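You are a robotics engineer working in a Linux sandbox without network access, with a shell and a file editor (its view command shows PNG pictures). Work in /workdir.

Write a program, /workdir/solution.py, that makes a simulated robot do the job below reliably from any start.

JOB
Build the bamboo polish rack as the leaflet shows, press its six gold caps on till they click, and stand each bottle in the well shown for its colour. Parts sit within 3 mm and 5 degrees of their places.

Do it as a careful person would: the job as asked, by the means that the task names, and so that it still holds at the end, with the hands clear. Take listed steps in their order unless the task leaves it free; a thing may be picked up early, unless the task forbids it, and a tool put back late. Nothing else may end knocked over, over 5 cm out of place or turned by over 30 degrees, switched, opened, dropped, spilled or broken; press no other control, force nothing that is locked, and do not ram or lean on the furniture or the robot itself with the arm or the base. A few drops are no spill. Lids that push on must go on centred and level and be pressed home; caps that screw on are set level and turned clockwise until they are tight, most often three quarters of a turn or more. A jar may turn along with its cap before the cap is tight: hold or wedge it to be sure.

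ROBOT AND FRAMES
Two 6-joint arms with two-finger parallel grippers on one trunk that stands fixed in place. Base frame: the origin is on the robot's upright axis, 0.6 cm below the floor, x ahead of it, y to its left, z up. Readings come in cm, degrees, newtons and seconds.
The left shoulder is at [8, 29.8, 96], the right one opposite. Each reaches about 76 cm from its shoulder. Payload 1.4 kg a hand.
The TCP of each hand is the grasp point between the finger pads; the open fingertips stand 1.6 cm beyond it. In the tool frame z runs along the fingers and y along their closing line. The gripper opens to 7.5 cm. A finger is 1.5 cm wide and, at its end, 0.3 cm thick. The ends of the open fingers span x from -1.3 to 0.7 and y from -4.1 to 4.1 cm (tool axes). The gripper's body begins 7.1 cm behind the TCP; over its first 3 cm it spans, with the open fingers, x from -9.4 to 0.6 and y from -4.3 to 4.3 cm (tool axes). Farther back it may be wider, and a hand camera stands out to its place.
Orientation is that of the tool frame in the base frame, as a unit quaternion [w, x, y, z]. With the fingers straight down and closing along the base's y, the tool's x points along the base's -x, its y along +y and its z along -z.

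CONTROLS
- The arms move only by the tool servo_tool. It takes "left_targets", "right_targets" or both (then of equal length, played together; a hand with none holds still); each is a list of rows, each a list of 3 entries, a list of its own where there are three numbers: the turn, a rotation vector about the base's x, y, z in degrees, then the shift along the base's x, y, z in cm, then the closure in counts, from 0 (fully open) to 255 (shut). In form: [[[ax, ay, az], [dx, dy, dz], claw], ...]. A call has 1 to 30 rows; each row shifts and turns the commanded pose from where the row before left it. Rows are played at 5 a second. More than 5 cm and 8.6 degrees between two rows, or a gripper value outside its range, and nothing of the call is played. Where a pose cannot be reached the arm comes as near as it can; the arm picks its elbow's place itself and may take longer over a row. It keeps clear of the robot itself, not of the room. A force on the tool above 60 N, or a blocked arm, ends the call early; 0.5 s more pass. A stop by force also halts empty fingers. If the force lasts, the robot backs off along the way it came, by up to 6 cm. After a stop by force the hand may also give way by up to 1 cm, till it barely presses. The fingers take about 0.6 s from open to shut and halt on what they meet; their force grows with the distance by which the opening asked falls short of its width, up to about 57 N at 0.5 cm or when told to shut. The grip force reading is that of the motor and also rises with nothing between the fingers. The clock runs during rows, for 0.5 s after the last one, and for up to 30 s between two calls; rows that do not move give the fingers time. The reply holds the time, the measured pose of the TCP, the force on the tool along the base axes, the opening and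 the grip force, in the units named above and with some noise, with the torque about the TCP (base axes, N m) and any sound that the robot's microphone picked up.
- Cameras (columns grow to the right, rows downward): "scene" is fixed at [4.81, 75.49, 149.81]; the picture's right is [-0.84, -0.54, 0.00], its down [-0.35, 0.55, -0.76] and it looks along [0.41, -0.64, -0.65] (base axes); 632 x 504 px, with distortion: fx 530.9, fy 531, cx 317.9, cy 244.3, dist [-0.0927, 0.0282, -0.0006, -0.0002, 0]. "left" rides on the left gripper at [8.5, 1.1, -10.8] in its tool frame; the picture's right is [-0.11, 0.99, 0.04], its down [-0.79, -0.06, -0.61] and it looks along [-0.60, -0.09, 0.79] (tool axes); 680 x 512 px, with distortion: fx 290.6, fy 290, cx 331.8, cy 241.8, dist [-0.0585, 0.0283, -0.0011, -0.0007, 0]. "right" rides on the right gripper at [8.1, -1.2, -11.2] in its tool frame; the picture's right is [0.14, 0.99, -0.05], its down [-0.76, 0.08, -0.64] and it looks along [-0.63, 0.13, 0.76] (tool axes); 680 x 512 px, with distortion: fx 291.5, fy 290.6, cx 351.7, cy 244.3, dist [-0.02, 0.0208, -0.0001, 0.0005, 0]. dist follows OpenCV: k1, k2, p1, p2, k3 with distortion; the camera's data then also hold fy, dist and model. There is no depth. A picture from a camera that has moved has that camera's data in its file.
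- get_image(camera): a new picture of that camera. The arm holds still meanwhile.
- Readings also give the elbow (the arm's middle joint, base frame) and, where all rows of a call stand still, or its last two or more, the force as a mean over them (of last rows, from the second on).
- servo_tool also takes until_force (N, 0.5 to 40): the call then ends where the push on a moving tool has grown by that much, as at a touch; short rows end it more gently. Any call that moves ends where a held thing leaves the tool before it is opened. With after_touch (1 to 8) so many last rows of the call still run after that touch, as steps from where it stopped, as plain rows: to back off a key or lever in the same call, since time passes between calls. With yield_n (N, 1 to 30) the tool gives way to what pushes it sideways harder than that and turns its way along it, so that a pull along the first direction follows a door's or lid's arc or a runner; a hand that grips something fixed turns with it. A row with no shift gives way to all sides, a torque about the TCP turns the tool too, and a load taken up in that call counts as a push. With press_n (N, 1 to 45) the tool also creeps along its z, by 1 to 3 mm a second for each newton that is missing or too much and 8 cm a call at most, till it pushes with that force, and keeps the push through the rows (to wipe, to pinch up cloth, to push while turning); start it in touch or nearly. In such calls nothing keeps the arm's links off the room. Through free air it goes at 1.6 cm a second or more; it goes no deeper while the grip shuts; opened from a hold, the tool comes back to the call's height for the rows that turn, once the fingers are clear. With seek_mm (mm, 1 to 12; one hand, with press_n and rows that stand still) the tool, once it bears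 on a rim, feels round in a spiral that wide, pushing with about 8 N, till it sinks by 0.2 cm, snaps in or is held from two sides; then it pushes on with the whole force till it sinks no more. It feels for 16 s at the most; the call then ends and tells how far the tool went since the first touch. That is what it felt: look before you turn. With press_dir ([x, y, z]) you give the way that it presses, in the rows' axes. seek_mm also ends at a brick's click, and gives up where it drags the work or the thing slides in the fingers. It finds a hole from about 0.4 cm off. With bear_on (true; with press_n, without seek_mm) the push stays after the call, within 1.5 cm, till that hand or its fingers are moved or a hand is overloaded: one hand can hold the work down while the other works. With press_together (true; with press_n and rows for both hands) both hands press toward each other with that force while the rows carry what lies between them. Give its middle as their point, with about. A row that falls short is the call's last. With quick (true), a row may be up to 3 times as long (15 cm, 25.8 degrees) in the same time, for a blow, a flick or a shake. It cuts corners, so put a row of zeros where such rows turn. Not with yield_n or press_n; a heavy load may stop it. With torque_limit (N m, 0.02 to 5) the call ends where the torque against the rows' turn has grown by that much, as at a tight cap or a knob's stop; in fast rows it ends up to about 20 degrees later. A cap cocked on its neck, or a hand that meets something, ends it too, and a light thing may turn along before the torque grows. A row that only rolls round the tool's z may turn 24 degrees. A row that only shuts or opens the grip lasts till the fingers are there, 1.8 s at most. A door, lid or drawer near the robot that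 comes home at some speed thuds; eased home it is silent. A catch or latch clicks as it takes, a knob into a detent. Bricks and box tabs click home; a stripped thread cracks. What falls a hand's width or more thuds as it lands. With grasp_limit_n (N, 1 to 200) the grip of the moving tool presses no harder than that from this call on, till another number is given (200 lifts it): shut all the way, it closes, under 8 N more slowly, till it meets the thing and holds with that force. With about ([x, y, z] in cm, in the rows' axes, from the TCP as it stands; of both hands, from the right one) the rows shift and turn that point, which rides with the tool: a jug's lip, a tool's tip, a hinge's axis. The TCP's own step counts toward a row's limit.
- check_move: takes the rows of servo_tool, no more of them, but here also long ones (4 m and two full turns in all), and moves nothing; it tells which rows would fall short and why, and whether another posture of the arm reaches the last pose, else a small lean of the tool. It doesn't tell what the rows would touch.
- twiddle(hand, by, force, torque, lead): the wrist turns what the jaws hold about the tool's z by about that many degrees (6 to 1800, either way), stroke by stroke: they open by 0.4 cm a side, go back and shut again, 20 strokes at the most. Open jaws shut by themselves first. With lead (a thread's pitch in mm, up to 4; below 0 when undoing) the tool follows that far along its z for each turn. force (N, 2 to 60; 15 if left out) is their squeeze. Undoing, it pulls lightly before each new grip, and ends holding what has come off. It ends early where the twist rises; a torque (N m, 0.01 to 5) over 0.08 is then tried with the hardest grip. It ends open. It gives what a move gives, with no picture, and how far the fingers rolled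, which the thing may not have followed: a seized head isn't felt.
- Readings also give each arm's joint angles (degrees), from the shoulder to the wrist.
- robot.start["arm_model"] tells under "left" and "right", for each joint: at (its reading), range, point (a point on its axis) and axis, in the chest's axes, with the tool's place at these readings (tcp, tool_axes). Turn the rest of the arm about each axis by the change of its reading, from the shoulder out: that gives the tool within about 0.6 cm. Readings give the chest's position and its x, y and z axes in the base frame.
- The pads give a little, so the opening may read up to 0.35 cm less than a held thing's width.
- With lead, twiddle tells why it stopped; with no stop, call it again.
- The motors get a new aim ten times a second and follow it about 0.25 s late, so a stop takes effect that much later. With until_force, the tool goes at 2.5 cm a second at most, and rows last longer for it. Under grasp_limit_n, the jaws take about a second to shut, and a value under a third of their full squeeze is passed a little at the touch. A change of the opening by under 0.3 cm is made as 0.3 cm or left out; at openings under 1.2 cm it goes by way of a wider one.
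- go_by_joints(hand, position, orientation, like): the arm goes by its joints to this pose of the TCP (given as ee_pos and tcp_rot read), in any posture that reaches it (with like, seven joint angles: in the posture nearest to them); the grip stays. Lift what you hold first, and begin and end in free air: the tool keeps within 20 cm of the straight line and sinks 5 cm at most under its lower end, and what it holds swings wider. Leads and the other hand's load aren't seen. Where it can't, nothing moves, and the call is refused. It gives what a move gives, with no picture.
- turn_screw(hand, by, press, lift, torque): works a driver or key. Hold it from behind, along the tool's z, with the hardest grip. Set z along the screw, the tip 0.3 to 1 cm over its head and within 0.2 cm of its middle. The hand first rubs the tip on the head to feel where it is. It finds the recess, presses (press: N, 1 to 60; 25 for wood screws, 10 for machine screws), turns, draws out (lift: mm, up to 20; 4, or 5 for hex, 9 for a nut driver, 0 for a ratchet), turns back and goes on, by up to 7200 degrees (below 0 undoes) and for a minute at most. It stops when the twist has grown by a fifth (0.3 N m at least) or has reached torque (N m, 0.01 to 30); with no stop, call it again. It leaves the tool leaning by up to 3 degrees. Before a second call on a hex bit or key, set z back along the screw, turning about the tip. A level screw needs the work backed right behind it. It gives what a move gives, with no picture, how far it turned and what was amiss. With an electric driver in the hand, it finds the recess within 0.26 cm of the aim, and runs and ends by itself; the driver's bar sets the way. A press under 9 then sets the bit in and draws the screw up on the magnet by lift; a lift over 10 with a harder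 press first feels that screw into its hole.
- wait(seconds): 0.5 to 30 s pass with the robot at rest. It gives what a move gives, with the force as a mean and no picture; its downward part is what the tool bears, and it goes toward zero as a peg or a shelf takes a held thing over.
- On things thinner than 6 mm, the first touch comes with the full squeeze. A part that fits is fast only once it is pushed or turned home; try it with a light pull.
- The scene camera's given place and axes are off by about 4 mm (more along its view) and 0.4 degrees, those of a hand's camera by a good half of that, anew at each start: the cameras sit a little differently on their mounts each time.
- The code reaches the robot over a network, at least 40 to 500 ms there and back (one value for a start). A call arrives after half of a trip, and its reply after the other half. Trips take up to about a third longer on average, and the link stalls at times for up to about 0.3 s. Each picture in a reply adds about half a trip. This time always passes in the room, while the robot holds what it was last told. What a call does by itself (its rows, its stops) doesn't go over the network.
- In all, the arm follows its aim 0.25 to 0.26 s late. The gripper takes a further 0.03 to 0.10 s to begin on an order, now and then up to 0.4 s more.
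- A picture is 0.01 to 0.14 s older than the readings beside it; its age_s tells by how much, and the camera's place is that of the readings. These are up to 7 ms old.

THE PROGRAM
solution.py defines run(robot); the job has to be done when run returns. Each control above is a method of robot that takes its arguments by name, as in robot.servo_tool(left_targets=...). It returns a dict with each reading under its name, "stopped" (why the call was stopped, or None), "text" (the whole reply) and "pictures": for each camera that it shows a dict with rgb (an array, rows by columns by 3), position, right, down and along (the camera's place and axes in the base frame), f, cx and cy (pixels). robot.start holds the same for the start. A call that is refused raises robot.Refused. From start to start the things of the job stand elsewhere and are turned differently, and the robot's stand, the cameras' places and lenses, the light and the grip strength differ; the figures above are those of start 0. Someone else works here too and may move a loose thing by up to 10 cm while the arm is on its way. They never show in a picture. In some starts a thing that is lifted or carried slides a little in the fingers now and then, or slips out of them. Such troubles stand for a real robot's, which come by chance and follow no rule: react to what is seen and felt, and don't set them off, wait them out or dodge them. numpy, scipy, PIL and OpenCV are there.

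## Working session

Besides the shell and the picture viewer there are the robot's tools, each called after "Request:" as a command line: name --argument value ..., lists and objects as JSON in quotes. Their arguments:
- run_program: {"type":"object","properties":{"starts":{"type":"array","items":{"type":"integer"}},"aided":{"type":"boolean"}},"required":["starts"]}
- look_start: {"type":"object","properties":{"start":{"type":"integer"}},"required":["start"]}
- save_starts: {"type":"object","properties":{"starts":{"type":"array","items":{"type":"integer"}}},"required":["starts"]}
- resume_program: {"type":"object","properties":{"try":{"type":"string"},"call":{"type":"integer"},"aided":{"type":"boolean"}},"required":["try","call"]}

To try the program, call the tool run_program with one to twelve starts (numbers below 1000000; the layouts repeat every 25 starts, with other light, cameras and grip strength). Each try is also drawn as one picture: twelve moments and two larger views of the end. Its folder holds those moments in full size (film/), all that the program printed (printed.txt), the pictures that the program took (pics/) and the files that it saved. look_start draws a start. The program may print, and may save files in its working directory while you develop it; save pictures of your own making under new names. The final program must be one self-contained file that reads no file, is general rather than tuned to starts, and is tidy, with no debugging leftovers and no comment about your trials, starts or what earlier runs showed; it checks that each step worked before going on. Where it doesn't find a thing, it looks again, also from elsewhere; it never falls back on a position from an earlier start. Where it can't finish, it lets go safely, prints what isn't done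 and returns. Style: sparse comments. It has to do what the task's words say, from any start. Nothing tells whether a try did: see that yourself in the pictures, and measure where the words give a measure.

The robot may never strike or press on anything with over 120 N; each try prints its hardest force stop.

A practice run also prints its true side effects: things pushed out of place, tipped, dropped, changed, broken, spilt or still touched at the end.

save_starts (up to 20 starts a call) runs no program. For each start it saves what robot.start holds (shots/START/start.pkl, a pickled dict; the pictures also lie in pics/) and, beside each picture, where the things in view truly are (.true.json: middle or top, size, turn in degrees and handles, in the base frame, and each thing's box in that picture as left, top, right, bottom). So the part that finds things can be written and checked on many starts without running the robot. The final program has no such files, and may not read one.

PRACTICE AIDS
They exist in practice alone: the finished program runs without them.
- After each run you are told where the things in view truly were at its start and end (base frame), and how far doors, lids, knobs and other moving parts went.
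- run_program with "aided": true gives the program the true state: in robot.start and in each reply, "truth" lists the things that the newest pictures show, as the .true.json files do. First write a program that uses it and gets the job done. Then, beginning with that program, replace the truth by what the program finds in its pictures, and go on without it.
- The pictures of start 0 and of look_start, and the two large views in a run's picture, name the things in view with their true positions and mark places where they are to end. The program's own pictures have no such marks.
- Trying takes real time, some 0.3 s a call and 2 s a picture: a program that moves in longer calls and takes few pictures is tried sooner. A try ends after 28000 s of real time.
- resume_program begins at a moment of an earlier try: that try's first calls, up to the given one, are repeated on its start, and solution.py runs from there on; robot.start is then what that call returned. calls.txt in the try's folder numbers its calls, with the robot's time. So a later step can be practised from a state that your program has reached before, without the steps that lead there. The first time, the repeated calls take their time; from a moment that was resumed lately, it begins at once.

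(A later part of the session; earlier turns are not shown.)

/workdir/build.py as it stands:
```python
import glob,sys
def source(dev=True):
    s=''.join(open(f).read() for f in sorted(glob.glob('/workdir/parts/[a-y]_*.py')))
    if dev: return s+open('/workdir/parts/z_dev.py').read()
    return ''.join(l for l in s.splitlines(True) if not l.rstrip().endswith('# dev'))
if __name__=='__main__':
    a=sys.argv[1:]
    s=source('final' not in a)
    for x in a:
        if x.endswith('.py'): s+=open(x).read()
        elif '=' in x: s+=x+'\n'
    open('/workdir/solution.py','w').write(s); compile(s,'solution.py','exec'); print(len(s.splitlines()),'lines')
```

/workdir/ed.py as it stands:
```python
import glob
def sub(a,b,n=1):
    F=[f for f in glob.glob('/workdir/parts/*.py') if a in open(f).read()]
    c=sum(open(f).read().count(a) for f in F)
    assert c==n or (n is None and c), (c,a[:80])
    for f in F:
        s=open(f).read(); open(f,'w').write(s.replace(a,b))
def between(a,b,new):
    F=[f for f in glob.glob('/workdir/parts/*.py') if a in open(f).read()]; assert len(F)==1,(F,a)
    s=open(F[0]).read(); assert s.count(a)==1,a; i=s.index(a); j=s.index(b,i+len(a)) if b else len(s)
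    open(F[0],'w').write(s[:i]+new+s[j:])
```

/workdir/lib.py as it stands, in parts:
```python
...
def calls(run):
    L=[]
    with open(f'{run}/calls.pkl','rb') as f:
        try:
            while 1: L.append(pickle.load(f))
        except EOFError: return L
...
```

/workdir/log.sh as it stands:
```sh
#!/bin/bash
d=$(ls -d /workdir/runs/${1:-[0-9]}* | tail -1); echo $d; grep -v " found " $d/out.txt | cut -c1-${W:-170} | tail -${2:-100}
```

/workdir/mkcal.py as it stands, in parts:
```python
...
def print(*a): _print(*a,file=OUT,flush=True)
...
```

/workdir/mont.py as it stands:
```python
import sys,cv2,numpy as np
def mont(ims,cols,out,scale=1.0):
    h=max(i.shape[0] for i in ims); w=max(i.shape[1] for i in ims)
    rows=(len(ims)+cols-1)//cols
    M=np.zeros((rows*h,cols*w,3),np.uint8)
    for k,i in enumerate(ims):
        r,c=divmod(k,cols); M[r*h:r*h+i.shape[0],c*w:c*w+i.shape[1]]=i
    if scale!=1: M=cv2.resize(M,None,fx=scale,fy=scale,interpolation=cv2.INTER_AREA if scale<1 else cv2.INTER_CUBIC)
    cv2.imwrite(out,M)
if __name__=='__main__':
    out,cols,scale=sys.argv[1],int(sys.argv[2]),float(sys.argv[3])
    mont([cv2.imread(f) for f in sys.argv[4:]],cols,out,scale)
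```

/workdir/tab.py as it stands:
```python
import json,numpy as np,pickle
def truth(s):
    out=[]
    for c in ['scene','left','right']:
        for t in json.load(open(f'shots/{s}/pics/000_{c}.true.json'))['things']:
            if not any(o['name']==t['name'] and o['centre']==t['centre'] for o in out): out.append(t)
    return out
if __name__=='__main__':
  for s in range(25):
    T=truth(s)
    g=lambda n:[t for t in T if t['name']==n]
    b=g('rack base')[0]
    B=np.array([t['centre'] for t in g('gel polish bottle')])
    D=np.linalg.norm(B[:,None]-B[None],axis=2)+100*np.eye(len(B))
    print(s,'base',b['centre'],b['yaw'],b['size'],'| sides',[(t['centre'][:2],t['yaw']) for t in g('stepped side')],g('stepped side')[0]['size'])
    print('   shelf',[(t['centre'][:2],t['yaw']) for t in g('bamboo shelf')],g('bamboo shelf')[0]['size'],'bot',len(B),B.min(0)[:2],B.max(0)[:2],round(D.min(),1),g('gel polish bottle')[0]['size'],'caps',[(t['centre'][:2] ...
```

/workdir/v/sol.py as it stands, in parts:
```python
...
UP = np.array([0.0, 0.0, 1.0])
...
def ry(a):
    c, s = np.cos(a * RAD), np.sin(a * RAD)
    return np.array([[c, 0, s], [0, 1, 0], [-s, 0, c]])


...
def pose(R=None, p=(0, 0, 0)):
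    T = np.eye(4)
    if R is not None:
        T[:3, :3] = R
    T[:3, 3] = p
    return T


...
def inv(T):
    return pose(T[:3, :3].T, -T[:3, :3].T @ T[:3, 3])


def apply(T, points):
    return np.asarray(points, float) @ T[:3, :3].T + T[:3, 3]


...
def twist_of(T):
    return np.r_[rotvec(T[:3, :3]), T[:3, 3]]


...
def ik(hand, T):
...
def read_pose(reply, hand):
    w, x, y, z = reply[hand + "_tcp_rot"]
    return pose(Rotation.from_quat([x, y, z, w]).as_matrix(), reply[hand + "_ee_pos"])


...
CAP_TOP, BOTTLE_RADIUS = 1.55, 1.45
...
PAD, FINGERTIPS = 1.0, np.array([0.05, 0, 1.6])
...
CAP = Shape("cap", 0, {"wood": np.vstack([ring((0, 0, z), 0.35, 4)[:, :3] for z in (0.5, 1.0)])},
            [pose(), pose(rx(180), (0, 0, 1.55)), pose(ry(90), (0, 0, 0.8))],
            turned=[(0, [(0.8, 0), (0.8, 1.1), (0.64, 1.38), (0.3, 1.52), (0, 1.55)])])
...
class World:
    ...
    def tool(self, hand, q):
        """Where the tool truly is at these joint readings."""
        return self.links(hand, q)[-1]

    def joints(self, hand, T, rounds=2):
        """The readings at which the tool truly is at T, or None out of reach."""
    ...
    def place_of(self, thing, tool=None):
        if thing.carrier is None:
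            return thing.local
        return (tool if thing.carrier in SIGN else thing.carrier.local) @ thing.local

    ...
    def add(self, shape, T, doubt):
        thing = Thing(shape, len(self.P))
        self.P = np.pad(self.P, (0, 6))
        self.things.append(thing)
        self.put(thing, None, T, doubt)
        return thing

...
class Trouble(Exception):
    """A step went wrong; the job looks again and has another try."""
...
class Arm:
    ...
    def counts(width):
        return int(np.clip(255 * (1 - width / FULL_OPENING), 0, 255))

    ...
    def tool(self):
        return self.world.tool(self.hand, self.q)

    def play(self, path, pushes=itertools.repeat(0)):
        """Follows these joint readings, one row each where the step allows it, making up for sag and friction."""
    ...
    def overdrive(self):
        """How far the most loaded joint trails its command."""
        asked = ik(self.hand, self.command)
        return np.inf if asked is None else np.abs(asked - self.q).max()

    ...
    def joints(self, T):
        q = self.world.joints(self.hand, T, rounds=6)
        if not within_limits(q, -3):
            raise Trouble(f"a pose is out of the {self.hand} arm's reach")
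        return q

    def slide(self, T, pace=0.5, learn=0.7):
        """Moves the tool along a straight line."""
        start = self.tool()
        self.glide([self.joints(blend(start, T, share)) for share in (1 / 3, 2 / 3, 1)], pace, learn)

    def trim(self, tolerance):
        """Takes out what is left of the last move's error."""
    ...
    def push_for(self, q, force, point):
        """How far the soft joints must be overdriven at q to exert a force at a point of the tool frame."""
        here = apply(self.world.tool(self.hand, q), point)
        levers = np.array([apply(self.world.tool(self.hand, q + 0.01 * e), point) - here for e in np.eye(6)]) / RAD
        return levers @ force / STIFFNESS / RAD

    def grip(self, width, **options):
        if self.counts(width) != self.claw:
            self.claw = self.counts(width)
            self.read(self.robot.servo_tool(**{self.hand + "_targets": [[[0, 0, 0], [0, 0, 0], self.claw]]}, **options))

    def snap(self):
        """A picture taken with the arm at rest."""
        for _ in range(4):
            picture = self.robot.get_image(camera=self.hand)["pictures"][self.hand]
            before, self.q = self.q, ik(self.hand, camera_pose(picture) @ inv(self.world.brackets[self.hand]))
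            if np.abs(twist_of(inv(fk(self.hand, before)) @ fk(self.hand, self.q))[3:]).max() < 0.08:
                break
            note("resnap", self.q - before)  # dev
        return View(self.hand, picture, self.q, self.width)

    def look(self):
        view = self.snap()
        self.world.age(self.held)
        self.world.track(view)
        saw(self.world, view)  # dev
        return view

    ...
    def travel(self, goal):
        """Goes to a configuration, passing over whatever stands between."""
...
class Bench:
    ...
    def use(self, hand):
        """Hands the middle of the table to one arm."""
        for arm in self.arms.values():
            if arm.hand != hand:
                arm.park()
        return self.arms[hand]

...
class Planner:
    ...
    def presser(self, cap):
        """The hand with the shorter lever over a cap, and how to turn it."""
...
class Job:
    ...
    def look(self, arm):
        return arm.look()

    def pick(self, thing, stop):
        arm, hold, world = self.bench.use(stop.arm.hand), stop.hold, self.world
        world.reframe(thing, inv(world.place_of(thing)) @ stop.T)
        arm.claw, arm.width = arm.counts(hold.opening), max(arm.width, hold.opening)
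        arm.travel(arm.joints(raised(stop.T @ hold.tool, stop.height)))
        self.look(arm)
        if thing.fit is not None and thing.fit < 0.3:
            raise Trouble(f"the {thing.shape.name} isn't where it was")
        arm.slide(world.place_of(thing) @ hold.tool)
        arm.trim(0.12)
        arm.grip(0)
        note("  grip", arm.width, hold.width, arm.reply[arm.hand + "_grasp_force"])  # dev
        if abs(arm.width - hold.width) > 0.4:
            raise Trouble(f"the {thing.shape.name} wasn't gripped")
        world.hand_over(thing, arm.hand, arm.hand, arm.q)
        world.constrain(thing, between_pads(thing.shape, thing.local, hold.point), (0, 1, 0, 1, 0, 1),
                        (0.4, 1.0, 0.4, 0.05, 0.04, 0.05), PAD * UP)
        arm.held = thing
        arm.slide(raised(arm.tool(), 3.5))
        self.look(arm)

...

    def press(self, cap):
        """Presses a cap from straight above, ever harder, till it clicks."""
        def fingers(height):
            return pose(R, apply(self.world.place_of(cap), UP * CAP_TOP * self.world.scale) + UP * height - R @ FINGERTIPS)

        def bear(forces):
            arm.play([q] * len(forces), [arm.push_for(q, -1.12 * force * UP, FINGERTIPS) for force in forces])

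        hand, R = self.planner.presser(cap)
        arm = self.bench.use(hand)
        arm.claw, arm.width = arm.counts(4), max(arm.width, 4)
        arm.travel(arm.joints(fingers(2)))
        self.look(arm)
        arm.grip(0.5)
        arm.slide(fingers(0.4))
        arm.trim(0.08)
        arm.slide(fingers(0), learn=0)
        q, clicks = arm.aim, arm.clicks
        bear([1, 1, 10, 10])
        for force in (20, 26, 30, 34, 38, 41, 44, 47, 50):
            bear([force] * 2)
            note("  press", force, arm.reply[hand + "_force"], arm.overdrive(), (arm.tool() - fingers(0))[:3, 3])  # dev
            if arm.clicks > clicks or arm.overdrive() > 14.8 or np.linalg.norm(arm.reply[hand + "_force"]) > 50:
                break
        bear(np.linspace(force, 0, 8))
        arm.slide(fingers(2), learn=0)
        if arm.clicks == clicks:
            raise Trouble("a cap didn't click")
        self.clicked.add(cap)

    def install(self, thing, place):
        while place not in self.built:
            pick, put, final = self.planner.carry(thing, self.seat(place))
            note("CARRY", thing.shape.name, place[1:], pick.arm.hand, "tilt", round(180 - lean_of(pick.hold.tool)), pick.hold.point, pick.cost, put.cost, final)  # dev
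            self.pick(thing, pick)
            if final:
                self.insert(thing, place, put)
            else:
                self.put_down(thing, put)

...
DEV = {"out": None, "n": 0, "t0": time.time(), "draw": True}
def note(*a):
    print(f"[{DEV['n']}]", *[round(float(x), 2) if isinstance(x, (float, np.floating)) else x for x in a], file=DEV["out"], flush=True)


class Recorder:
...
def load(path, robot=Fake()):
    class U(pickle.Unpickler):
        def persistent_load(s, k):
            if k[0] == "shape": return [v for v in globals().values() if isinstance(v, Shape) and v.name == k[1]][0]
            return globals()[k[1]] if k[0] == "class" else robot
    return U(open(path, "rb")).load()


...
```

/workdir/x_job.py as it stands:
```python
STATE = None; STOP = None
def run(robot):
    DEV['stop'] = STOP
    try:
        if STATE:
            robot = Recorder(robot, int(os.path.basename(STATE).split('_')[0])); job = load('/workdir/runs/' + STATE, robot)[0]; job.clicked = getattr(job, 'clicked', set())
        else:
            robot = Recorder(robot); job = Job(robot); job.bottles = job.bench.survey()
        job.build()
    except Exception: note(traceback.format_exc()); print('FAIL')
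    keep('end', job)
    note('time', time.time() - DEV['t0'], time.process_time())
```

```bash
cd /workdir && for r in 031 032; do echo == $r; awk '/^def saw/{f=1} f' runs/${r}_start10/solution.py | tail -n +6; grep -v -e trim -e resnap runs/${r}_start10/out.txt | sed 's/np.float64//g; s/asked.*//' | cut -c1-110 | awk '/fit cap/{if($3==p)next; split($3,a,":"); if(a[1]==q)next; q=a[1]} {print}' | tail -70; done
```

```text
== 031
PLAN = [(16, [(2, 1), (1, -1), (1, 1), (0, -1), (0, 1)]), (14, [(0, -1), (1, 1), (1, -1), (0, 1), (2, 1), (2, -1)]), (18, [(2, -1), (2, 1), (0, -1), (0, 1), (1, -1)])]
def run(robot):
    robot = Recorder(robot, 195); job, = load('/workdir/runs/021_start10/state/195_step.pkl', robot); w = job.world; s = w.scale
    arm = job.bench.arms['right']; hold = Hold(tool_rot(0, 10), (0, 0, .75), 1.6 * s, 0, 0.3)
    tip = (PEG_HEIGHT - SHELF_TOP) * s
    for k, spots in PLAN:
        cap = w.things[k]
        job.pick(cap, job.planner.stop(arm, cap, hold, w.place_of(cap)))
        for spot in spots:
            place = (CAP, *spot)
            if place in job.built: continue
            stop = job.planner.stop(arm, cap, hold, job.seat(place), entry_motion(CAP, job.seat(place), s))
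            way = pose(rz(round(yaw_of(inv(job.seat(place)) @ stop.T) / 15) * 15))
            poised = lambda h: Fitting(arm, job.seat(place), job.seat(place) @ way, np.zeros(3), (16, 0, 0), np.array([0, -.25, tip + h]))
            arm.travel(arm.joints(poised(2.5).tool())); arm.slide(poised(.9).tool()); arm.look()
            f = poised(.6); arm.slide(f.tool()); arm.trim(.1); clicks = arm.clicks
            f.then(3, offset=(0, -0.25, tip)).then(2, force=(0, 0, -1.5))
            f.then(5, offset=(0, 0.2, tip - 0.2), force=(0, 2.0, -1.2)).go()
            f.then(6, turn=(0, 0, 0), offset=(0, 0, tip - 0.6), force=(0, 0.3, -1.5)).go()
            f.then(6, offset=(0, 0, 0), force=(0, 0, -34)).go()
            f.then(6, force=(0, 0, -1)).go()
            note('RESULT', k, spot, arm.clicks > clicks)
            if arm.clicks > clicks:
                job.release(arm, job.bench.base, hold, 3.5); arm.look(); job.built[place] = cap; break
            arm.slide(raised(arm.tool(), 2.5), learn=0)
        else:
            T = shift(46, -46 + 5 * (k - 16) / 2, 0)
            job.put_down(cap, job.planner.stop(arm, cap, hold, T))
        keep('step', job)
[200]   grip 1.38 1.51 55.9
[202]   fit cap16:0.82
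[207]   at [16.22  0.08  0.16] [0.   0.6  0.67] F [0.9, 1.7, 0.3] 
[208]   at [ 0.19 -0.11 -0.12] [0.05 0.23 0.09] F [4.0, 2.3, 1.4] 
[209]   at [-1.14 -0.73  0.36] [ 0.06 -0.25 -1.13] F [-0.9, -1.3, 27.4] 
[210]   at [-0.07 -0.1  -0.11] [0.07 0.2  0.05] F [-2.3, -0.3, 0.3] 
[210] RESULT 16 (2, 1) False
[216]   at [16.4  -0.47  0.03] [0.19 0.54 0.34] F [-0.2, 2.5, 1.4] 
[217]   at [ 0.34 -0.07  0.19] [0.03 0.33 0.08] F [-7.1, -6.0, 0.2] 
[218]   at [-0.7  -1.35  0.67] [ 0.3  -0.1  -1.48] F [-0.9, -0.1, 28.8] 
[219]   at [0.19 0.48 0.44] [-0.01  0.26  0.12] F [4.3, 4.4, 2.6] 
[219] RESULT 16 (1, -1) False
[225]   at [16.71 -0.15  0.13] [0.04 0.55 0.72] F [-3.4, -0.3, 2.4] 
[226]   at [ 0.56 -0.28  0.03] [0.06 0.34 0.12] F [2.3, 1.9, 1.5] 
[227]   at [-0.32 -0.83  0.22] [ 0.29 -0.03 -0.78] F [1.4, 0.7, 28.1] 
[228]   at [ 0.43 -0.07  0.04] [-0.01  0.21  0.1 ] F [-1.3, -1.1, 0.8] 
[228] RESULT 16 (1, 1) False
[234]   at [16.28 -0.52  0.02] [0.1  0.49 0.6 ] F [0.5, 5.0, 2.3] 
[235]   at [ 0.57 -0.38 -0.1 ] [0.07 0.29 0.09] F [-4.8, -4.9, 1.4] 
[236]   at [-0.5  -1.08  0.17] [ 0.3  -0.28 -1.27] F [0.2, 2.1, 30.4] 
[237]   at [ 0.29  0.06 -0.08] [0.02 0.21 0.08] F [-4.2, -4.9, 2.7] 
[237] RESULT 16 (0, -1) False
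[243]   at [16.65 -0.29 -0.27] [0.14 0.49 0.66] F [-2.1, -0.4, 2.3] 
[244]   at [ 0.85  0.32 -0.07] [0.04 0.27 0.14] F [0.1, -0.7, -1.3] 
[245]   at [-0.16 -0.23  0.01] [ 0.34 -0.13 -0.72] F [0.4, 1.8, 28.4] 
[246]   at [ 0.37  0.29 -0.19] [0.06 0.25 0.14] F [2.1, 1.5, 2.8] 
[246] RESULT 16 (0, 1) False
[250]   at [-0.23 -0.24 -0.02] [-0.1  -0.11  0.02] F [-0.8, 0.6, 0.9] 
[258]   grip 1.35 1.51 56.5
[260]   fit cap14:0.90
[265]   at [15.96 -0.4  -0.02] [0.15 0.26 0.4 ] F [-2.4, -0.9, 0.2] 
[266]   at [ 0.29  0.28 -0.1 ] [0.1  0.14 0.13] F [-0.5, 0.4, 0.6] 
[267] TEXT ['heard: snap']
[267]   at [-1.1  -0.79  0.14] [ 0.33 -0.43 -1.23] F [-0.2, 3.4, 29.7] 
[268]   at [-0.21  0.34  0.12] [0.05 0.11 0.08] F [-0.6, -1.0, -0.3] 
[268] RESULT 14 (0, -1) True
[273]   retrack False ['cap'] 0.67 0.81
[278]   grip 1.4 1.51 56.4
[280]   fit cap18:0.85
== 032
PLAN = [(15, 10, (1, -1)), (17, 34, (2, -1)), (14, 10, (2, 1)), (19, 10, (0, -1)), (18, 10, (1, 1)), (16, 10, (0, 1))]
def run(robot):
    robot = Recorder(robot, 195); job, = load('/workdir/runs/021_start10/state/195_step.pkl', robot); w = job.world; s = w.scale
    arm = job.bench.arms['right']
    tip = (PEG_HEIGHT - SHELF_TOP) * s
    for k, tilt, spot in PLAN:
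        cap = w.things[k]; hold = Hold(tool_rot(0, tilt), (0, 0, .75), 1.6 * s, 0, 0.3)
        job.pick(cap, job.planner.stop(arm, cap, hold, w.place_of(cap)))
        place = (CAP, *spot)
        stop = job.planner.stop(arm, cap, hold, job.seat(place), entry_motion(CAP, job.seat(place), s))
        way = pose(rz(round(yaw_of(inv(job.seat(place)) @ stop.T) / 15) * 15))
        poised = lambda h: Fitting(arm, job.seat(place), job.seat(place) @ way, np.zeros(3), (16, 0, 0), np.array([0, -.25, tip + h]))
        arm.travel(arm.joints(poised(2.5).tool())); arm.slide(poised(.9).tool()); arm.look()
        f = poised(.6); arm.slide(f.tool()); arm.trim(.1); clicks = arm.clicks
        f.then(3, offset=(0, -0.25, tip)).then(2, force=(0, 0, -1.5))
        f.then(5, offset=(0, 0.2, tip - 0.2), force=(0, 2.0, -1.2))
        f.then(6, turn=(0, 0, 0), offset=(0, 0, tip - 0.6), force=(0, 0.3, -1.5)).go()
        for F in (12, 18, 24, 30, 36):
            f.then(2, offset=(0, 0, 0), force=(0, 0, -F)).go()
            if arm.clicks > clicks: break
        f.then(6, force=(0, 0, -1)).go()
        note('RESULT', k, spot, arm.clicks > clicks, F)
        for z, F in ((.3, .5), (.6, 1)):
            f.then(3, offset=(0, 0, z), force=(0, 0, F)).go(); note('PULL', [t['centre'][2] for t in arm.reply['truth'] if t['name'] in ('stepped side', 'bamboo shelf')])
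        f.then(5, offset=(0, 0, 0), force=(0, 0, -2)).go()
        job.release(arm, job.bench.base, hold, 3.5); arm.look(); job.built[place] = cap
        keep('step', job)
[235] TEXT ['heard: snap']
[235]   at [-1.53 -0.8  -0.02] [ 0.27 -0.59 -1.14] F [1.6, 1.8, 21.3] 
[236]   at [-0.06  0.22 -0.21] [-0.03  0.08 -0.06] F [-3.9, -2.4, 0.4] 
[236] RESULT 17 (2, -1) True 24
[237]   at [-0.11  0.21 -0.25] [0.04 0.24 0.36] F [3.5, 5.0, -0.8] 
[237] PULL [79.6, 79.8, 78.2, 80.7, 83.1]
[238]   at [-0.12  0.05 -0.26] [0.   0.18 0.39] F [1.4, 1.6, -1.8] 
[238] PULL [79.6, 79.9, 78.2, 80.7, 83.2]
[239]   at [-0.27  0.08 -0.23] [ 0.01  0.05 -0.11] F [-2.6, -0.3, 2.1] 
[247]   grip 1.35 1.51 55.9
[249]   fit cap14:1.00
[255]   at [0.58 0.05 0.05] [-0.11  0.11  0.14] F [-5.7, -4.0, 0.4] 
[256]   at [ 0.21  0.26 -0.04] [-0.14  0.08 -0.11] F [0.7, 1.7, 10.9] 
[257]   at [-0.1   0.11 -0.04] [-0.08  0.07 -0.26] F [-0.4, -0.1, 16.4] 
[258] TEXT ['heard: snap']
[258]   at [-0.29 -0.01  0.08] [-0.12 -0.04 -0.49] F [-0.4, -0.8, 20.9] 
[259]   at [ 0.17  0.29 -0.3 ] [0.06 0.19 0.1 ] F [1.4, 1.1, -0.8] 
[259] RESULT 14 (2, 1) True 24
[260]   at [ 0.1   0.22 -0.04] [-0.    0.09  0.14] F [-0.7, -0.9, -1.8] 
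[260] PULL [79.6, 79.6, 78.1, 80.6, 83.0]
[261]   at [ 0.16  0.12 -0.05] [-0.05  0.11  0.49] F [1.0, 0.3, -1.8] 
[261] PULL [79.9, 79.6, 78.3, 80.7, 83.2]
[262]   at [ 0.01  0.16 -0.04] [-0.02 -0.04  0.02] F [-0.3, -0.9, 3.3] 
[271]   grip 1.35 1.51 55.9
[273]   fit cap19:0.83
[278]   at [ 0.75 -0.37 -0.04] [0.09 0.38 0.07] F [-4.1, -5.3, 2.0] 
[279]   at [ 0.43 -0.43  0.18] [-0.03  0.12 -0.22] F [3.3, 4.3, 13.0] 
[280]   at [ 0.18 -0.44  0.06] [ 0.03  0.11 -0.34] F [1.1, 2.0, 16.7] 
[281]   at [ 0.06 -0.58  0.27] [ 0.09  0.12 -0.54] F [-0.7, -0.2, 21.7] 
[282]   at [-0.33 -1.06  0.12] [ 0.26 -0.06 -0.84] F [1.6, 1.8, 27.4] 
[283] TEXT ['heard: snap']
[283]   at [-0.76 -1.57  0.31] [ 0.39 -0.24 -1.51] F [1.4, 2.7, 30.1] 
[284]   at [ 0.11 -0.1   0.3 ] [ 0.08  0.25 -0.04] F [-2.5, -3.8, 1.8] 
[284] RESULT 19 (0, -1) True 36
[285]   at [ 0.02 -0.08 -0.06] [0.07 0.31 0.27] F [4.8, 5.4, -1.4] 
[285] PULL [79.6, 79.7, 78.2, 80.6, 83.1]
[286]   at [-0.08 -0.32 -0.06] [0.09 0.24 0.43] F [-1.4, -1.5, -3.8] 
[286] PULL [79.6, 79.9, 78.3, 80.7, 83.1]
[287]   at [-0.07 -0.33 -0.06] [ 0.08  0.21 -0.07] F [0.8, 1.5, 2.4] 
[297]   grip 1.41 1.51 55.9
[299]   fit cap18:1.00
[304]   at [ 0.5   0.05 -0.08] [0.09 0.29 0.1 ] F [-4.0, -2.4, 0.8] 
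[305]   at [ 0.26  0.15 -0.08] [ 0.09  0.24 -0.08] F [3.3, 2.9, 11.2] 
[306]   at [ 0.15  0.14 -0.2 ] [ 0.09  0.17 -0.2 ] F [1.7, 0.3, 16.3] 
[307]   at [ 0.04 -0.03  0.37] [ 0.02  0.06 -0.34] F [0.7, -0.2, 20.8] 
[308]   at [-0.27 -0.36 -0.11] [ 0.26 -0.05 -0.6 ] F [-0.2, 0.6, 25.6] 
[309]   at [-0.81 -0.78  0.1 ] [ 0.33 -0.24 -1.05] F [-0.7, -0.4, 28.8] 
[310]   at [-0.01  0.23  0.15] [0.06 0.22 0.12] F [-2.2, 0.0, 0.5] 
[310] RESULT 18 (1, 1) False 36
[311]   at [-0.08 -0.02  0.14] [-0.    0.21  0.32] F [-0.1, 0.4, -0.5] 
[311] PULL [79.6, 79.6, 78.1, 80.6, 83.0]
[312]   at [0.56 0.51 0.06] [-0.06  0.37  0.91] F [0.7, 0.4, -0.2] 
[312] PULL [79.6, 79.6, 78.1, 80.6, 83.0]
[313]   at [ 0.02  0.25 -0.08] [0.05 0.18 0.07] F [0.6, 0.1, 2.5] 
[321]   grip 1.38 1.51 56.0
[323]   fit cap16:0.75
[331]   at [1.24 0.88 0.05] [-0.4   0.58  0.65] F [-2.5, -2.7, 4.0] 
[332]   at [ 0.9   0.76 -0.08] [-0.32  0.57  0.45] F [0.4, 0.8, 13.0] 
[333]   at [0.83 0.49 0.14] [-0.37  0.45  0.37] F [-1.2, -0.2, 15.3] 
[334]   at [ 0.85  0.38 -0.1 ] [-0.34  0.44  0.26] F [-0.2, 0.4, 20.7] 
[335]   at [0.75 0.13 0.01] [-0.23  0.25 -0.02] F [1.7, 0.0, 24.7] 
[336]   at [ 1.26 -0.37 -0.23] [-0.01  0.52 -0.54] F [0.5, 1.4, 27.8] 
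[337]   at [ 1.37  0.69 -0.19] [-0.34  0.78  0.33] F [3.3, 1.9, 0.2] 
[337] RESULT 16 (0, 1) False 36
[338]   at [ 0.41 -0.06 -0.47] [0.07 0.33 0.62] F [-0.1, -1.2, -1.7] 
[338] PULL [79.6, 79.6, 78.1, 80.6, 83.0]
[339]   at [ 0.37  0.27 -0.34] [-0.09  0.41  1.  ] F [-0.4, -0.7, -0.6] 
[339] PULL [79.6, 79.6, 78.1, 80.6, 83.0]
[340]   at [ 0.25  0.48 -0.33] [-0.09  0.17  0.57] F [0.1, -0.8, 3.5] 
[343]   retrack False ['cap'] 0.84 0.85
```

```bash
cd /workdir && python3 - <<'E'
from lib import *
C=calls('runs/038_start10')
for n,name,kw,r in C:
    if n>=305:
        print(n,name[:5],r.get('left_ee_pos'),r.get('left_grip_width'),[(t['centre'],t['tilt'],t['foot_top_z']) for t in r['truth'] if t['name']=='locking cap' and t['centre'][0]<38 and t['centre'][1]>0],[t['tilt'] for t in r['truth'] if 'side' in t['name'] or 'shelf' in t['name']], ik('left',read_pose(r,'left')) if 'left_ee_pos' in r else '')
print([t['name'] for t in C[-1][3]['truth']])
E
ls runs/038_start10/state
```

```text
305 servo [23.27, 30.26, 97.43] 2.66 [] [0, 0, 0, 0, 0] [  0.65 -12.54 116.88  75.2   -0.11   0.42]
306 get_i None None [] [0, 0, 0, 0, 0] 
307 servo [23.27, 30.26, 97.43] 2.66 [] [0, 0, 0, 0, 0] [  0.65 -12.54 116.88  75.2   -0.11   0.42]
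308 get_i None None [] [0, 0, 0, 0, 0] 
309 servo [23.27, 30.26, 97.43] 2.66 [] [0, 0, 0, 0, 0] [  0.65 -12.54 116.88  75.2   -0.11   0.42]
310 servo [23.27, 30.26, 97.43] 2.66 [] [0, 0, 0, 0, 0] [  0.65 -12.54 116.88  75.2   -0.11   0.42]
311 servo [23.27, 30.26, 97.43] 2.66 [] [0, 0, 0, 0, 0] [  0.65 -12.54 116.88  75.2   -0.11   0.42]
312 servo [23.27, 30.26, 97.43] 2.66 [] [0, 0, 0, 0, 0] [  0.65 -12.54 116.88  75.2   -0.11   0.42]
313 servo [23.27, 30.26, 97.43] 2.66 [] [0, 0, 0, 0, 0] [  0.65 -12.54 116.88  75.2   -0.11   0.42]
314 servo [23.27, 30.26, 97.43] 2.66 [] [0, 0, 0, 0, 0] [  0.65 -12.54 116.88  75.2   -0.11   0.42]
315 servo [23.27, 30.26, 97.43] 2.66 [] [0, 0, 0, 0, 0] [  0.65 -12.54 116.88  75.2   -0.11   0.42]
316 servo [23.27, 30.26, 97.43] 2.66 [] [0, 0, 0, 0, 0] [  0.65 -12.54 116.88  75.2   -0.11   0.42]
317 servo [23.27, 30.26, 97.43] 2.66 [] [0, 0, 0, 0, 0] [  0.65 -12.54 116.88  75.2   -0.11   0.42]
318 servo [23.27, 30.26, 97.43] 2.66 [] [1, 0, 1, 0, 0] [  0.65 -12.54 116.88  75.2   -0.11   0.42]
319 servo [23.27, 30.26, 97.43] 2.66 [] [0, 0, 1, 0, 0] [  0.65 -12.54 116.88  75.2   -0.11   0.42]
320 servo [23.27, 30.26, 97.43] 2.66 [] [1, 0, 1, 0, 0] [  0.65 -12.54 116.88  75.2   -0.11   0.42]
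321 servo [23.27, 30.26, 97.43] 2.66 [] [1, 1, 1, 0, 0] [  0.65 -12.54 116.88  75.2   -0.11   0.42]
322 servo [23.27, 30.26, 97.43] 2.66 [] [1, 1, 1, 0, 0] [  0.65 -12.54 116.88  75.2   -0.11   0.42]
323 servo [23.27, 30.26, 97.43] 2.66 [] [1, 1, 1, 0, 0] [  0.65 -12.54 116.88  75.2   -0.11   0.42]
324 servo [23.27, 30.26, 97.43] 2.66 [] [1, 1, 1, 0, 0] [  0.65 -12.54 116.88  75.2   -0.11   0.42]
325 servo [23.27, 30.26, 97.43] 2.66 [] [0, 0, 0, 0, 0] [  0.65 -12.54 116.88  75.2   -0.11   0.42]
326 servo [23.27, 30.26, 97.43] 2.66 [] [0, 0, 0, 0, 0] [  0.65 -12.54 116.88  75.2   -0.11   0.42]
['rack base', 'stepped side', 'stepped side', 'bamboo shelf', 'gel polish bottle', 'gel polish bottle', 'gel polish bottle', 'bamboo shelf', 'gel polish bottle', 'gel polish bottle', 'gel polish bottle', 'bamboo shelf', 'gel polish bottle', 'gel polish bottle', 'gel polish bottle', 'locking cap']
195_step.pkl
210_fit.pkl
214_step.pkl
227_fit.pkl
231_step.pkl
243_fit.pkl
247_step.pkl
262_fit.pkl
267_step.pkl
283_fit.pkl
287_step.pkl
302_fit.pkl
306_step.pkl
326_end.pkl
```

```bash
cd /workdir && for r in 033 034; do W=120 ./log.sh $r 70 | grep -v -e trim -e resnap -e fit | sed 's/np.float64//g; s/asked.*//'; done
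```

```text
/workdir/runs/033_start10
[411] 1 [0.1, -0.3, 1.5] [ 0.02  0.08 -0.  ]
[412] 6 [0.4, 0.2, 7.5] [ 0.01  0.03 -0.14]
[413] 12 [0.0, -1.0, 12.8] [-0.07  0.06 -0.28]
[414] 17 [-0.6, -0.1, 17.2] [-0.09  0.03 -0.41]
[415] 22 [0.4, 0.1, 20.9] [-0.08 -0.01 -0.53]
[416] 26 [-0.3, 1.1, 25.2] [-0.28 -0.13 -0.75]
[417] 30 [1.2, 0.0, 28.3] [-0.4  -0.15 -1.08]
[418] 34 [0.6, 1.7, 30.1] [-0.41 -0.17 -1.27]
/workdir/runs/034_start10
[414] 1 [1.6, 1.4, 2.0] [ 0.01 -0.03  0.03]
[415] 8 [-3.7, -3.8, 8.7] [-0.17  0.02 -0.21]
[416] 15 [1.0, 1.8, 16.8] [-0.17 -0.02 -0.45]
[417] 22 [-1.3, -1.6, 22.6] [-0.38  0.07 -0.67]
[418] TEXT ['heard: snap']
[418] 26 [0.8, 0.4, 24.2] [-0.43 -0.1  -1.01]
[423]   retrack False ['cap'] 0.84 0.89
[428] 1.39
[429]   at [-0.47  0.27  0.21] [-0.08 -0.03 -0.2 ] F [0.3, 0.0, 6.7] 
[430]   at [-0.45  0.39  0.2 ] [-0.14 -0.06 -0.33] F [-1.1, -0.4, 12.3] 
[431]   at [-0.6   0.39  0.31] [-0.2   0.03 -0.51] F [1.6, 0.1, 19.6] 
[432]   at [-0.68  0.73  0.3 ] [-0.34 -0.   -0.73] F [0.3, -0.4, 23.1] 
[433]   at [-0.87  1.1   0.17] [-0.53 -0.14 -1.  ] F [0.8, 0.8, 27.3] 
[434]   at [-0.84  1.22  0.16] [-0.58 -0.24 -1.37] F [0.0, 0.5, 30.3] 
[435]   at [-1.08  1.35  0.26] [-0.7  -0.25 -1.6 ] F [-0.4, -0.7, 32.6] 
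[436] TEXT ['heard: snap']
[436]   at [-0.93  1.56  0.03] [-0.66 -0.2  -1.82] F [1.7, 1.2, 35.5] 
[437]   at [ 0.01  0.11 -0.  ] [-0.05  0.   -0.46] F [-1.7, -0.2, 0.2] 
[441]   retrack False ['cap'] 0.85 0.85
[449] 1.38
[450]   at [ 0.06  0.22 -0.01] [-0.02  0.08 -0.15] F [0.2, -0.7, 9.7] 
[451]   at [-0.07  0.13 -0.13] [-0.11 -0.02 -0.25] F [-4.6, 2.6, 15.1] 
[452]   at [0.07 0.33 0.1 ] [-0.05  0.16 -0.38] F [-2.6, 0.1, 23.0] 
[453]   at [ 0.56  0.91 -0.01] [-0.37  0.19 -0.86] F [1.7, 0.0, 29.0] 
[454]   at [ 0.79  1.33 -0.12] [-0.35  0.33 -1.1 ] F [-0.8, -0.1, 31.5] 
[455]   at [1.04 1.5  0.03] [-0.5   0.33 -1.47] F [-3.6, 2.8, 36.5] 
[456]   at [0.85 1.67 0.11] [-0.42  0.48 -1.51] F [-4.2, 2.3, 39.0] 
[457]   at [1.   1.87 0.23] [-0.45  0.57 -1.58] F [-5.2, 4.3, 43.3] 
[458]   at [1.14 1.95 0.12] [-0.55  0.44 -1.6 ] F [1.4, 0.0, 47.8] 
[459]   at [1.25 1.92 0.13] [-0.55  0.51 -1.66] F [4.9, -2.5, 54.6] 
[460]   at [-0.17  0.27 -0.03] [-0.06 -0.07 -0.32] F [4.8, -3.2, 1.7] 
```

```bash
cd /workdir && cat > x_press.py <<'E'
def trial(job, cap, gap, off, tilt=0, top_force=50, hand=None):
    w = job.world; point = FINGERTIPS + off
    def fingers(height): return pose(R, apply(w.place_of(cap), UP * CAP_TOP * w.scale) + UP * height - R @ point)
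    def bear(forces): arm.play([q] * len(forces), [arm.push_for(q, -1.12 * f * UP, point) for f in forces])
    def tr(): return [(t['centre'], t['tilt']) for t in arm.reply['truth'] if t['name'] == 'locking cap' and np.linalg.norm(np.array(t['centre'][:2]) - w.place_of(cap)[:2, 3]) < 3]
    hand, R = job.planner.presser(cap); arm = job.bench.use(hand); R = R @ ry(-tilt)
    arm.claw, arm.width = arm.counts(4), max(arm.width, 4)
    arm.travel(arm.joints(fingers(2))); arm.look(); arm.grip(gap); arm.slide(fingers(0.4)); arm.trim(0.08); arm.slide(fingers(0), learn=0)
    q, clicks = arm.aim, arm.clicks
    bear([1, 3]); touch = (inv(fingers(0)) @ arm.tool())[:3, 3]; T = tr()
    for force in [f for f in (10, 15, 18, 21, 24, 27, 30, 34, 38, 42, 46, 50) if f <= top_force]:
        bear([force] * 2); T += tr()
        if arm.clicks > clicks or arm.overdrive() > 14.8 or np.linalg.norm(arm.reply[hand + "_force"]) > 50: break
    note('RES', w.things.index(cap), hand[0], 'roll', round(q[5]), 'gap', arm.width, off, tilt, 'touch', touch, 'F', arm.reply[hand + '_force'][2], 'end', twist_of(inv(fingers(0)) @ arm.tool()), 'CLICK' if arm.clicks > clicks else '--', T[:1] + T[-2:])
    bear(np.linspace(force, 0, 8)); arm.slide(fingers(2), learn=0)
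    return arm.clicks > clicks
def run(robot):
    robot = Recorder(robot, 306); job, = load('/workdir/runs/038_start10/state/306_step.pkl', robot); DEV['draw'] = False
    for k, cap in enumerate(job.built[CAP, row, end] for end in (1, -1) for row in range(3)):
        for args in eval(TESTS):
            if trial(job, cap, *args): break
E
python3 build.py x_press.py 'TESTS="[(0,(0,y*(-1)**k,0)) for y in (.45,.3,.15,0,-.15)]"'
```

```text
1936 lines
```

Request:
resume_program --try "038_start10" --call 306 --aided true

```text
start 10: the program ran to its end; ended at 829 s after 242 calls; force stops 0; side effects: none; picture: runs/039_start10/film.png
truly, at the start (base frame, cm): rack base middle [39.8, -3.5, 75.0], turned -100.0 degrees; stepped side middle [44.3, 24.0, 79.4], turned 169.0 degrees; stepped side middle [49.1, 23.1, 79.4], turned 169.0 degrees; bamboo shelf middle [24.2, -31.9, 74.8], turned -90.0 degrees; gel polish bottle middle [29.6, 34.2, 77.5], turned -10.0 degrees; gel polish bottle middle [21.5, 30.4, 77.5], turned 23.0 degrees; gel polish bottle middle [29.3, 39.3, 77.5], turned -132.0 degrees; bamboo shelf middle [31.3, -31.5, 74.8], turned -86.0 degrees; gel polish bottle middle [43.3, 38.1, 77.5], turned -38.0 degrees; gel polish bottle middle [36.5, 39.9, 77.5], turned -50.0 degrees; gel polish bottle middle [24.9, 11.6, 77.5], turned 15.0 degrees; bamboo shelf middle [39.1, -32.5, 74.8], turned -78.0 degrees; gel polish bottle middle [21.3, 19.5, 77.5], turned 19.0 degrees; gel polish bottle middle [24.0, 24.6, 77.5], turned 85.0 degrees; gel polish bottle middle [32.2, 15.4, 77.5], turned -63.0 degrees; locking cap middle [51.5, -21.4, 74.9], turned 32.0 degrees
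truly, at the end (base frame, cm): rack base middle [39.9, -3.5, 75.0], turned -100.0 degrees; stepped side middle [38.4, -12.3, 79.6], turned -100.0 degrees; stepped side middle [41.5, 5.2, 79.6], turned -100.0 degrees; bamboo shelf middle [35.3, -2.7, 78.1], turned 80.0 degrees; gel polish bottle middle [21.5, 30.4, 77.5], turned 23.0 degrees; gel polish bottle middle [29.3, 39.3, 77.5], turned -132.0 degrees; bamboo shelf middle [40.0, -3.5, 80.6], turned 80.0 degrees; gel polish bottle middle [43.3, 38.1, 77.5], turned -38.0 degrees; gel polish bottle middle [36.5, 39.9, 77.5], turned -50.0 degrees; gel polish bottle middle [24.9, 11.6, 77.5], turned 15.0 degrees; bamboo shelf middle [44.7, -4.4, 83.0], turned 80.0 degrees; gel polish bottle middle [21.3, 19.5, 77.5], turned 19.0 degrees; gel polish bottle middle [24.0, 24.6, 77.5], turned 85.0 degrees; gel polish bottle middle [32.2, 15.4, 77.5], turned -63.0 degrees; locking cap middle [41.5, 5.2, 81.9], turned 5.0 degrees; locking cap middle [43.1, -13.1, 84.4], turned 153.0 degrees
```

```bash
cd /workdir && W=260 ./log.sh 039 400 | grep -e RES -e Error -e Trouble
```

```text
[323] RES 17 r roll 1 gap 0.0 (0, 0.45, 0) 0 touch [-0.04  0.    0.08] F 37.3 end [ 0.49  1.06 -0.07  0.34 -0.06  1.33] CLICK []
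[346] RES 18 r roll 2 gap 0.0 (0, -0.45, 0) 0 touch [-0.05  0.03 -0.12] F 46.7 end [-1.07  0.34 -0.06  0.09  0.38  1.45] -- []
[367] RES 18 r roll 1 gap 0.0 (0, -0.3, 0) 0 touch [ 0.    0.01 -0.11] F 48.5 end [-0.59  1.05 -0.25  0.13  0.27  1.46] -- []
[387] RES 18 r roll 1 gap 0.0 (0, -0.15, 0) 0 touch [ 0.04  0.01 -0.18] F 34.9 end [-0.1   0.92 -0.3   0.26  0.13  1.14] CLICK []
[410] RES 15 r roll 0 gap 0.0 (0, 0.45, 0) 0 touch [-0.05 -0.01  0.06] F 45.0 end [ 1.82  1.43 -0.22  0.21 -0.39  1.87] -- []
[429] RES 15 r roll 0 gap 0.0 (0, 0.3, 0) 0 touch [-0.11  0.05  0.07] F 40.0 end [ 1.09  0.93 -0.18  0.04 -0.08  1.68] CLICK []
[450] RES 19 l roll 2 gap 0.0 (0, -0.45, 0) 0 touch [-0.16 -0.04 -0.04] F 36.8 end [-0.39  0.49  0.07  0.26  0.08  0.9 ] CLICK []
[472] RES 14 l roll -27 gap 0.0 (0, 0.45, 0) 0 touch [-0.07 -0.09  0.01] F 44.6 end [-0.68  1.3   0.33  0.24  0.09  1.21] CLICK [([41.6, 5.2, 82.0], 1), ([41.5, 5.2, 81.9], 7), ([41.5, 5.2, 81.9], 3)]
[491] RES 16 l roll 101 gap 0.0 (0, -0.45, 0) 0 touch [-0.12  0.14 -0.16] F 41.1 end [ 1.29 -0.8   0.27 -0.34 -0.23  1.67] -- []
[509] RES 16 l roll 101 gap 0.0 (0, -0.3, 0) 0 touch [ 0.05  0.02 -0.14] F 45.8 end [ 1.03 -1.67 -0.18 -0.33 -0.31  1.15] -- []
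[527] RES 16 l roll 101 gap 0.0 (0, -0.15, 0) 0 touch [ 0.02  0.01 -0.15] F 45.6 end [ 1.67 -0.99 -0.17 -0.31 -0.45  1.12] -- []
[546] RES 16 l roll 101 gap 0.0 (0, 0, 0) 0 touch [-0.14  0.13 -0.1 ] F 33.7 end [ 1.62 -0.86 -0.12 -0.2  -0.49  1.1 ] CLICK []
```

```bash
cd /workdir
cat > e1.py <<'E'
from ed import *
between('    def press(self, cap):','    def install(self','''    def press(self, cap):
        """Presses a cap from straight above, ever harder, till it clicks. Pressed off centre, it cocks and needs another try."""
        def fingers(height):
            top = apply(self.world.place_of(cap), UP * CAP_TOP * self.world.scale)
            return pose(R, top + UP * height - R @ (FINGERTIPS + (0, aside, 0)))

        def bear(forces):
            arm.play([q] * len(forces), [arm.push_for(q, -1.12 * force * UP, FINGERTIPS) for force in forces])

        hand, R = self.planner.presser(cap)
        arm = self.bench.use(hand)
        for aside in (0, 0.17, -0.17):
            arm.open_on_the_way(4)
            arm.travel(arm.joints(fingers(2)))
            self.look(arm)
            arm.grip(0)
            arm.slide(fingers(0.4))
            arm.trim(0.08)
            arm.slide(fingers(0), learn=0)
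            q, clicks = arm.aim, arm.clicks
            bear([1, 4, 9, 14])
            for force in (20, 26, 31, 35, 39, 43, 46, 49, 52):
                bear([force] * 2)
                if arm.clicks > clicks or arm.overdrive() > 14.6 or np.linalg.norm(arm.reply[hand + "_force"]) > 49:
                    break
            note("  press", hand, aside, force, arm.reply[hand + "_force"], arm.overdrive(), arm.clicks > clicks)  # dev
            bear(np.linspace(force, 0, 8))
            arm.slide(fingers(2), learn=0)
            if arm.clicks > clicks:
                self.clicked.add(cap)
                return
        raise Trouble("a cap didn't click")

''')
sub('''        arm.claw, arm.width = arm.counts(hold.opening), max(arm.width, hold.opening)
''','''        arm.open_on_the_way(hold.opening)
''')
sub('''    def snap(self):''','''    def open_on_the_way(self, width):
        self.claw, self.width = self.counts(width), max(self.width, width)

    def snap(self):''')
E
python3 e1.py; python3 build.py x_job.py 'STATE="038_start10/state/306_step.pkl"'
```

```text
1933 lines
```

Request:
resume_program --try "038_start10" --call 306 --aided true

```text
start 10: the program ran to its end; ended at 700 s after 125 calls; force stops 0; side effects: none; picture: runs/040_start10/film.png
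truly, at the start (base frame, cm): rack base middle [39.8, -3.5, 75.0], turned -100.0 degrees; stepped side middle [44.3, 24.0, 79.4], turned 169.0 degrees; stepped side middle [49.1, 23.1, 79.4], turned 169.0 degrees; bamboo shelf middle [24.2, -31.9, 74.8], turned -90.0 degrees; gel polish bottle middle [29.6, 34.2, 77.5], turned -10.0 degrees; gel polish bottle middle [21.5, 30.4, 77.5], turned 23.0 degrees; gel polish bottle middle [29.3, 39.3, 77.5], turned -132.0 degrees; bamboo shelf middle [31.3, -31.5, 74.8], turned -86.0 degrees; gel polish bottle middle [43.3, 38.1, 77.5], turned -38.0 degrees; gel polish bottle middle [36.5, 39.9, 77.5], turned -50.0 degrees; gel polish bottle middle [24.9, 11.6, 77.5], turned 15.0 degrees; bamboo shelf middle [39.1, -32.5, 74.8], turned -78.0 degrees; gel polish bottle middle [21.3, 19.5, 77.5], turned 19.0 degrees; gel polish bottle middle [24.0, 24.6, 77.5], turned 85.0 degrees; gel polish bottle middle [32.2, 15.4, 77.5], turned -63.0 degrees; locking cap middle [51.5, -21.4, 74.9], turned 32.0 degrees
truly, at the end (base frame, cm): rack base middle [39.9, -3.5, 75.0], turned -100.0 degrees; stepped side middle [38.3, -12.3, 79.6], turned -100.0 degrees; stepped side middle [41.5, 5.2, 79.6], turned -100.0 degrees; bamboo shelf middle [35.3, -2.7, 78.1], turned 80.0 degrees; gel polish bottle middle [29.6, 34.2, 77.5], turned -10.0 degrees; gel polish bottle middle [21.5, 30.4, 77.5], turned 23.0 degrees; gel polish bottle middle [29.3, 39.3, 77.5], turned -132.0 degrees; bamboo shelf middle [39.9, -3.6, 80.6], turned 80.0 degrees; gel polish bottle middle [43.3, 38.1, 77.5], turned -38.0 degrees; gel polish bottle middle [36.5, 39.9, 77.5], turned -50.0 degrees; gel polish bottle middle [24.9, 11.6, 77.5], turned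 15.0 degrees; bamboo shelf middle [44.5, -4.4, 83.0], turned 80.0 degrees; gel polish bottle middle [21.3, 19.5, 77.5], turned 19.0 degrees; gel polish bottle middle [24.0, 24.6, 77.5], turned 85.0 degrees; gel polish bottle middle [43.7, -9.0, 86.1], turned -89.0 degrees; locking cap middle [41.5, 5.2, 81.9], turned 6.0 degrees
FAIL
```

```bash
cd /workdir && cat > lg <<'E'
#!/bin/bash
W=${W:-150} /workdir/log.sh $1 100000 | grep -v -e trim -e resnap -e "heard: snap" | sed 's/np.float64//g; s/asked.*//; s/  */ /g' | tail -${2:-100}
E
chmod +x lg; ./lg 040 130
```

```text
/workdir/runs/040_start10
[316] press right 0 20 [-0.6, -0.1, 19.4] 4.32 True
[331] press right 0 39 [-1.5, -0.1, 36.0] 9.8 True
[341] press right 0 26 [-0.5, -0.8, 25.8] 7.03 True
[355] press left 0 26 [-0.7, 0.4, 27.6] 7.71 True
[359] retrack False ['cap'] 0.88 0.92
[366] press left 0 20 [-1.6, 1.1, 20.3] 6.19 True
[383] press left 0 43 [2.1, 0.9, 43.0] 15.09 False
[398] press left 0.17 39 [-4.2, 3.9, 41.3] 14.19 True
[400] CARRY bottle (2, 2) right tilt 12 [0. 0. 4.92] 0.22 0.18 True
[407] grip 1.4 1.47 56.0
[409] fit bottle13:0.96
[411] fit bottle13:0.93
[413] fit bottle13:0.89
[418] at [13.5 -0.07 0.22] [-0.02 -0.48 0.2 ] F [-2.0, -1.8, -1.6] 
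[419] at [-0.53 -0.43 0.44] [ 0.15 -0.35 0.24] F [-5.0, -2.6, -1.0] 
[420] at [-0.34 -0.32 0.32] [ 0.16 -0.28 0.22] F [-4.5, -3.0, 0.1] 
[423] seated [-0.77 -0.65 0.6 0.05 -0.15 0.27] 0.97
[423] CARRY bottle (2, 1) right tilt 24 [0. 0. 4.92] 0.41 0.18 True
[424] TEXT ['right hand out of reach, approached as far as the arm can: row 10 (row 10: the arm would meet the other arm; short by 1.3 cm and 1.0 degr
[424] resync right [ 7.18 11.43 -7.72 -2.46 2.11 5.28]
[427] TEXT ['right hand out of reach, approached as far as the arm can: row 1 (row 1: the arm would meet the other arm; short by 0.6 cm and 0.0 degree
[427] resync right [ 7.36 11.83 -0.41 -10.09 2.09 5.37]
[428] TEXT ['right hand out of reach, approached as far as the arm can: row 1 (row 1: the arm would meet the other arm; short by 4.2 cm and 1.0 degree
[429] TEXT ['right hand out of reach, approached as far as the arm can: row 1 (row 1: the arm would meet the other arm; short by 2.4 cm and 1.0 degree
[431] grip 0.0 1.47 43.5
[431] Traceback (most recent call last):
 File "solution.py", line 1929, in run
 job.build()
 ~~~~~~~~~^^
 File "solution.py", line 1845, in build
 self.install(thing, place)
 ~~~~~~~~~~~~^^^^^^^^^^^^^^
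 File "solution.py", line 1816, in install
 self.pick(thing, pick)
 ~~~~~~~~~^^^^^^^^^^^^^
 File "solution.py", line 1721, in pick
 raise Trouble(f"the {thing.shape.name} wasn't gripped")
<run_path>.Trouble: the bottle wasn't gripped

[431] time 252.55 5.35
```

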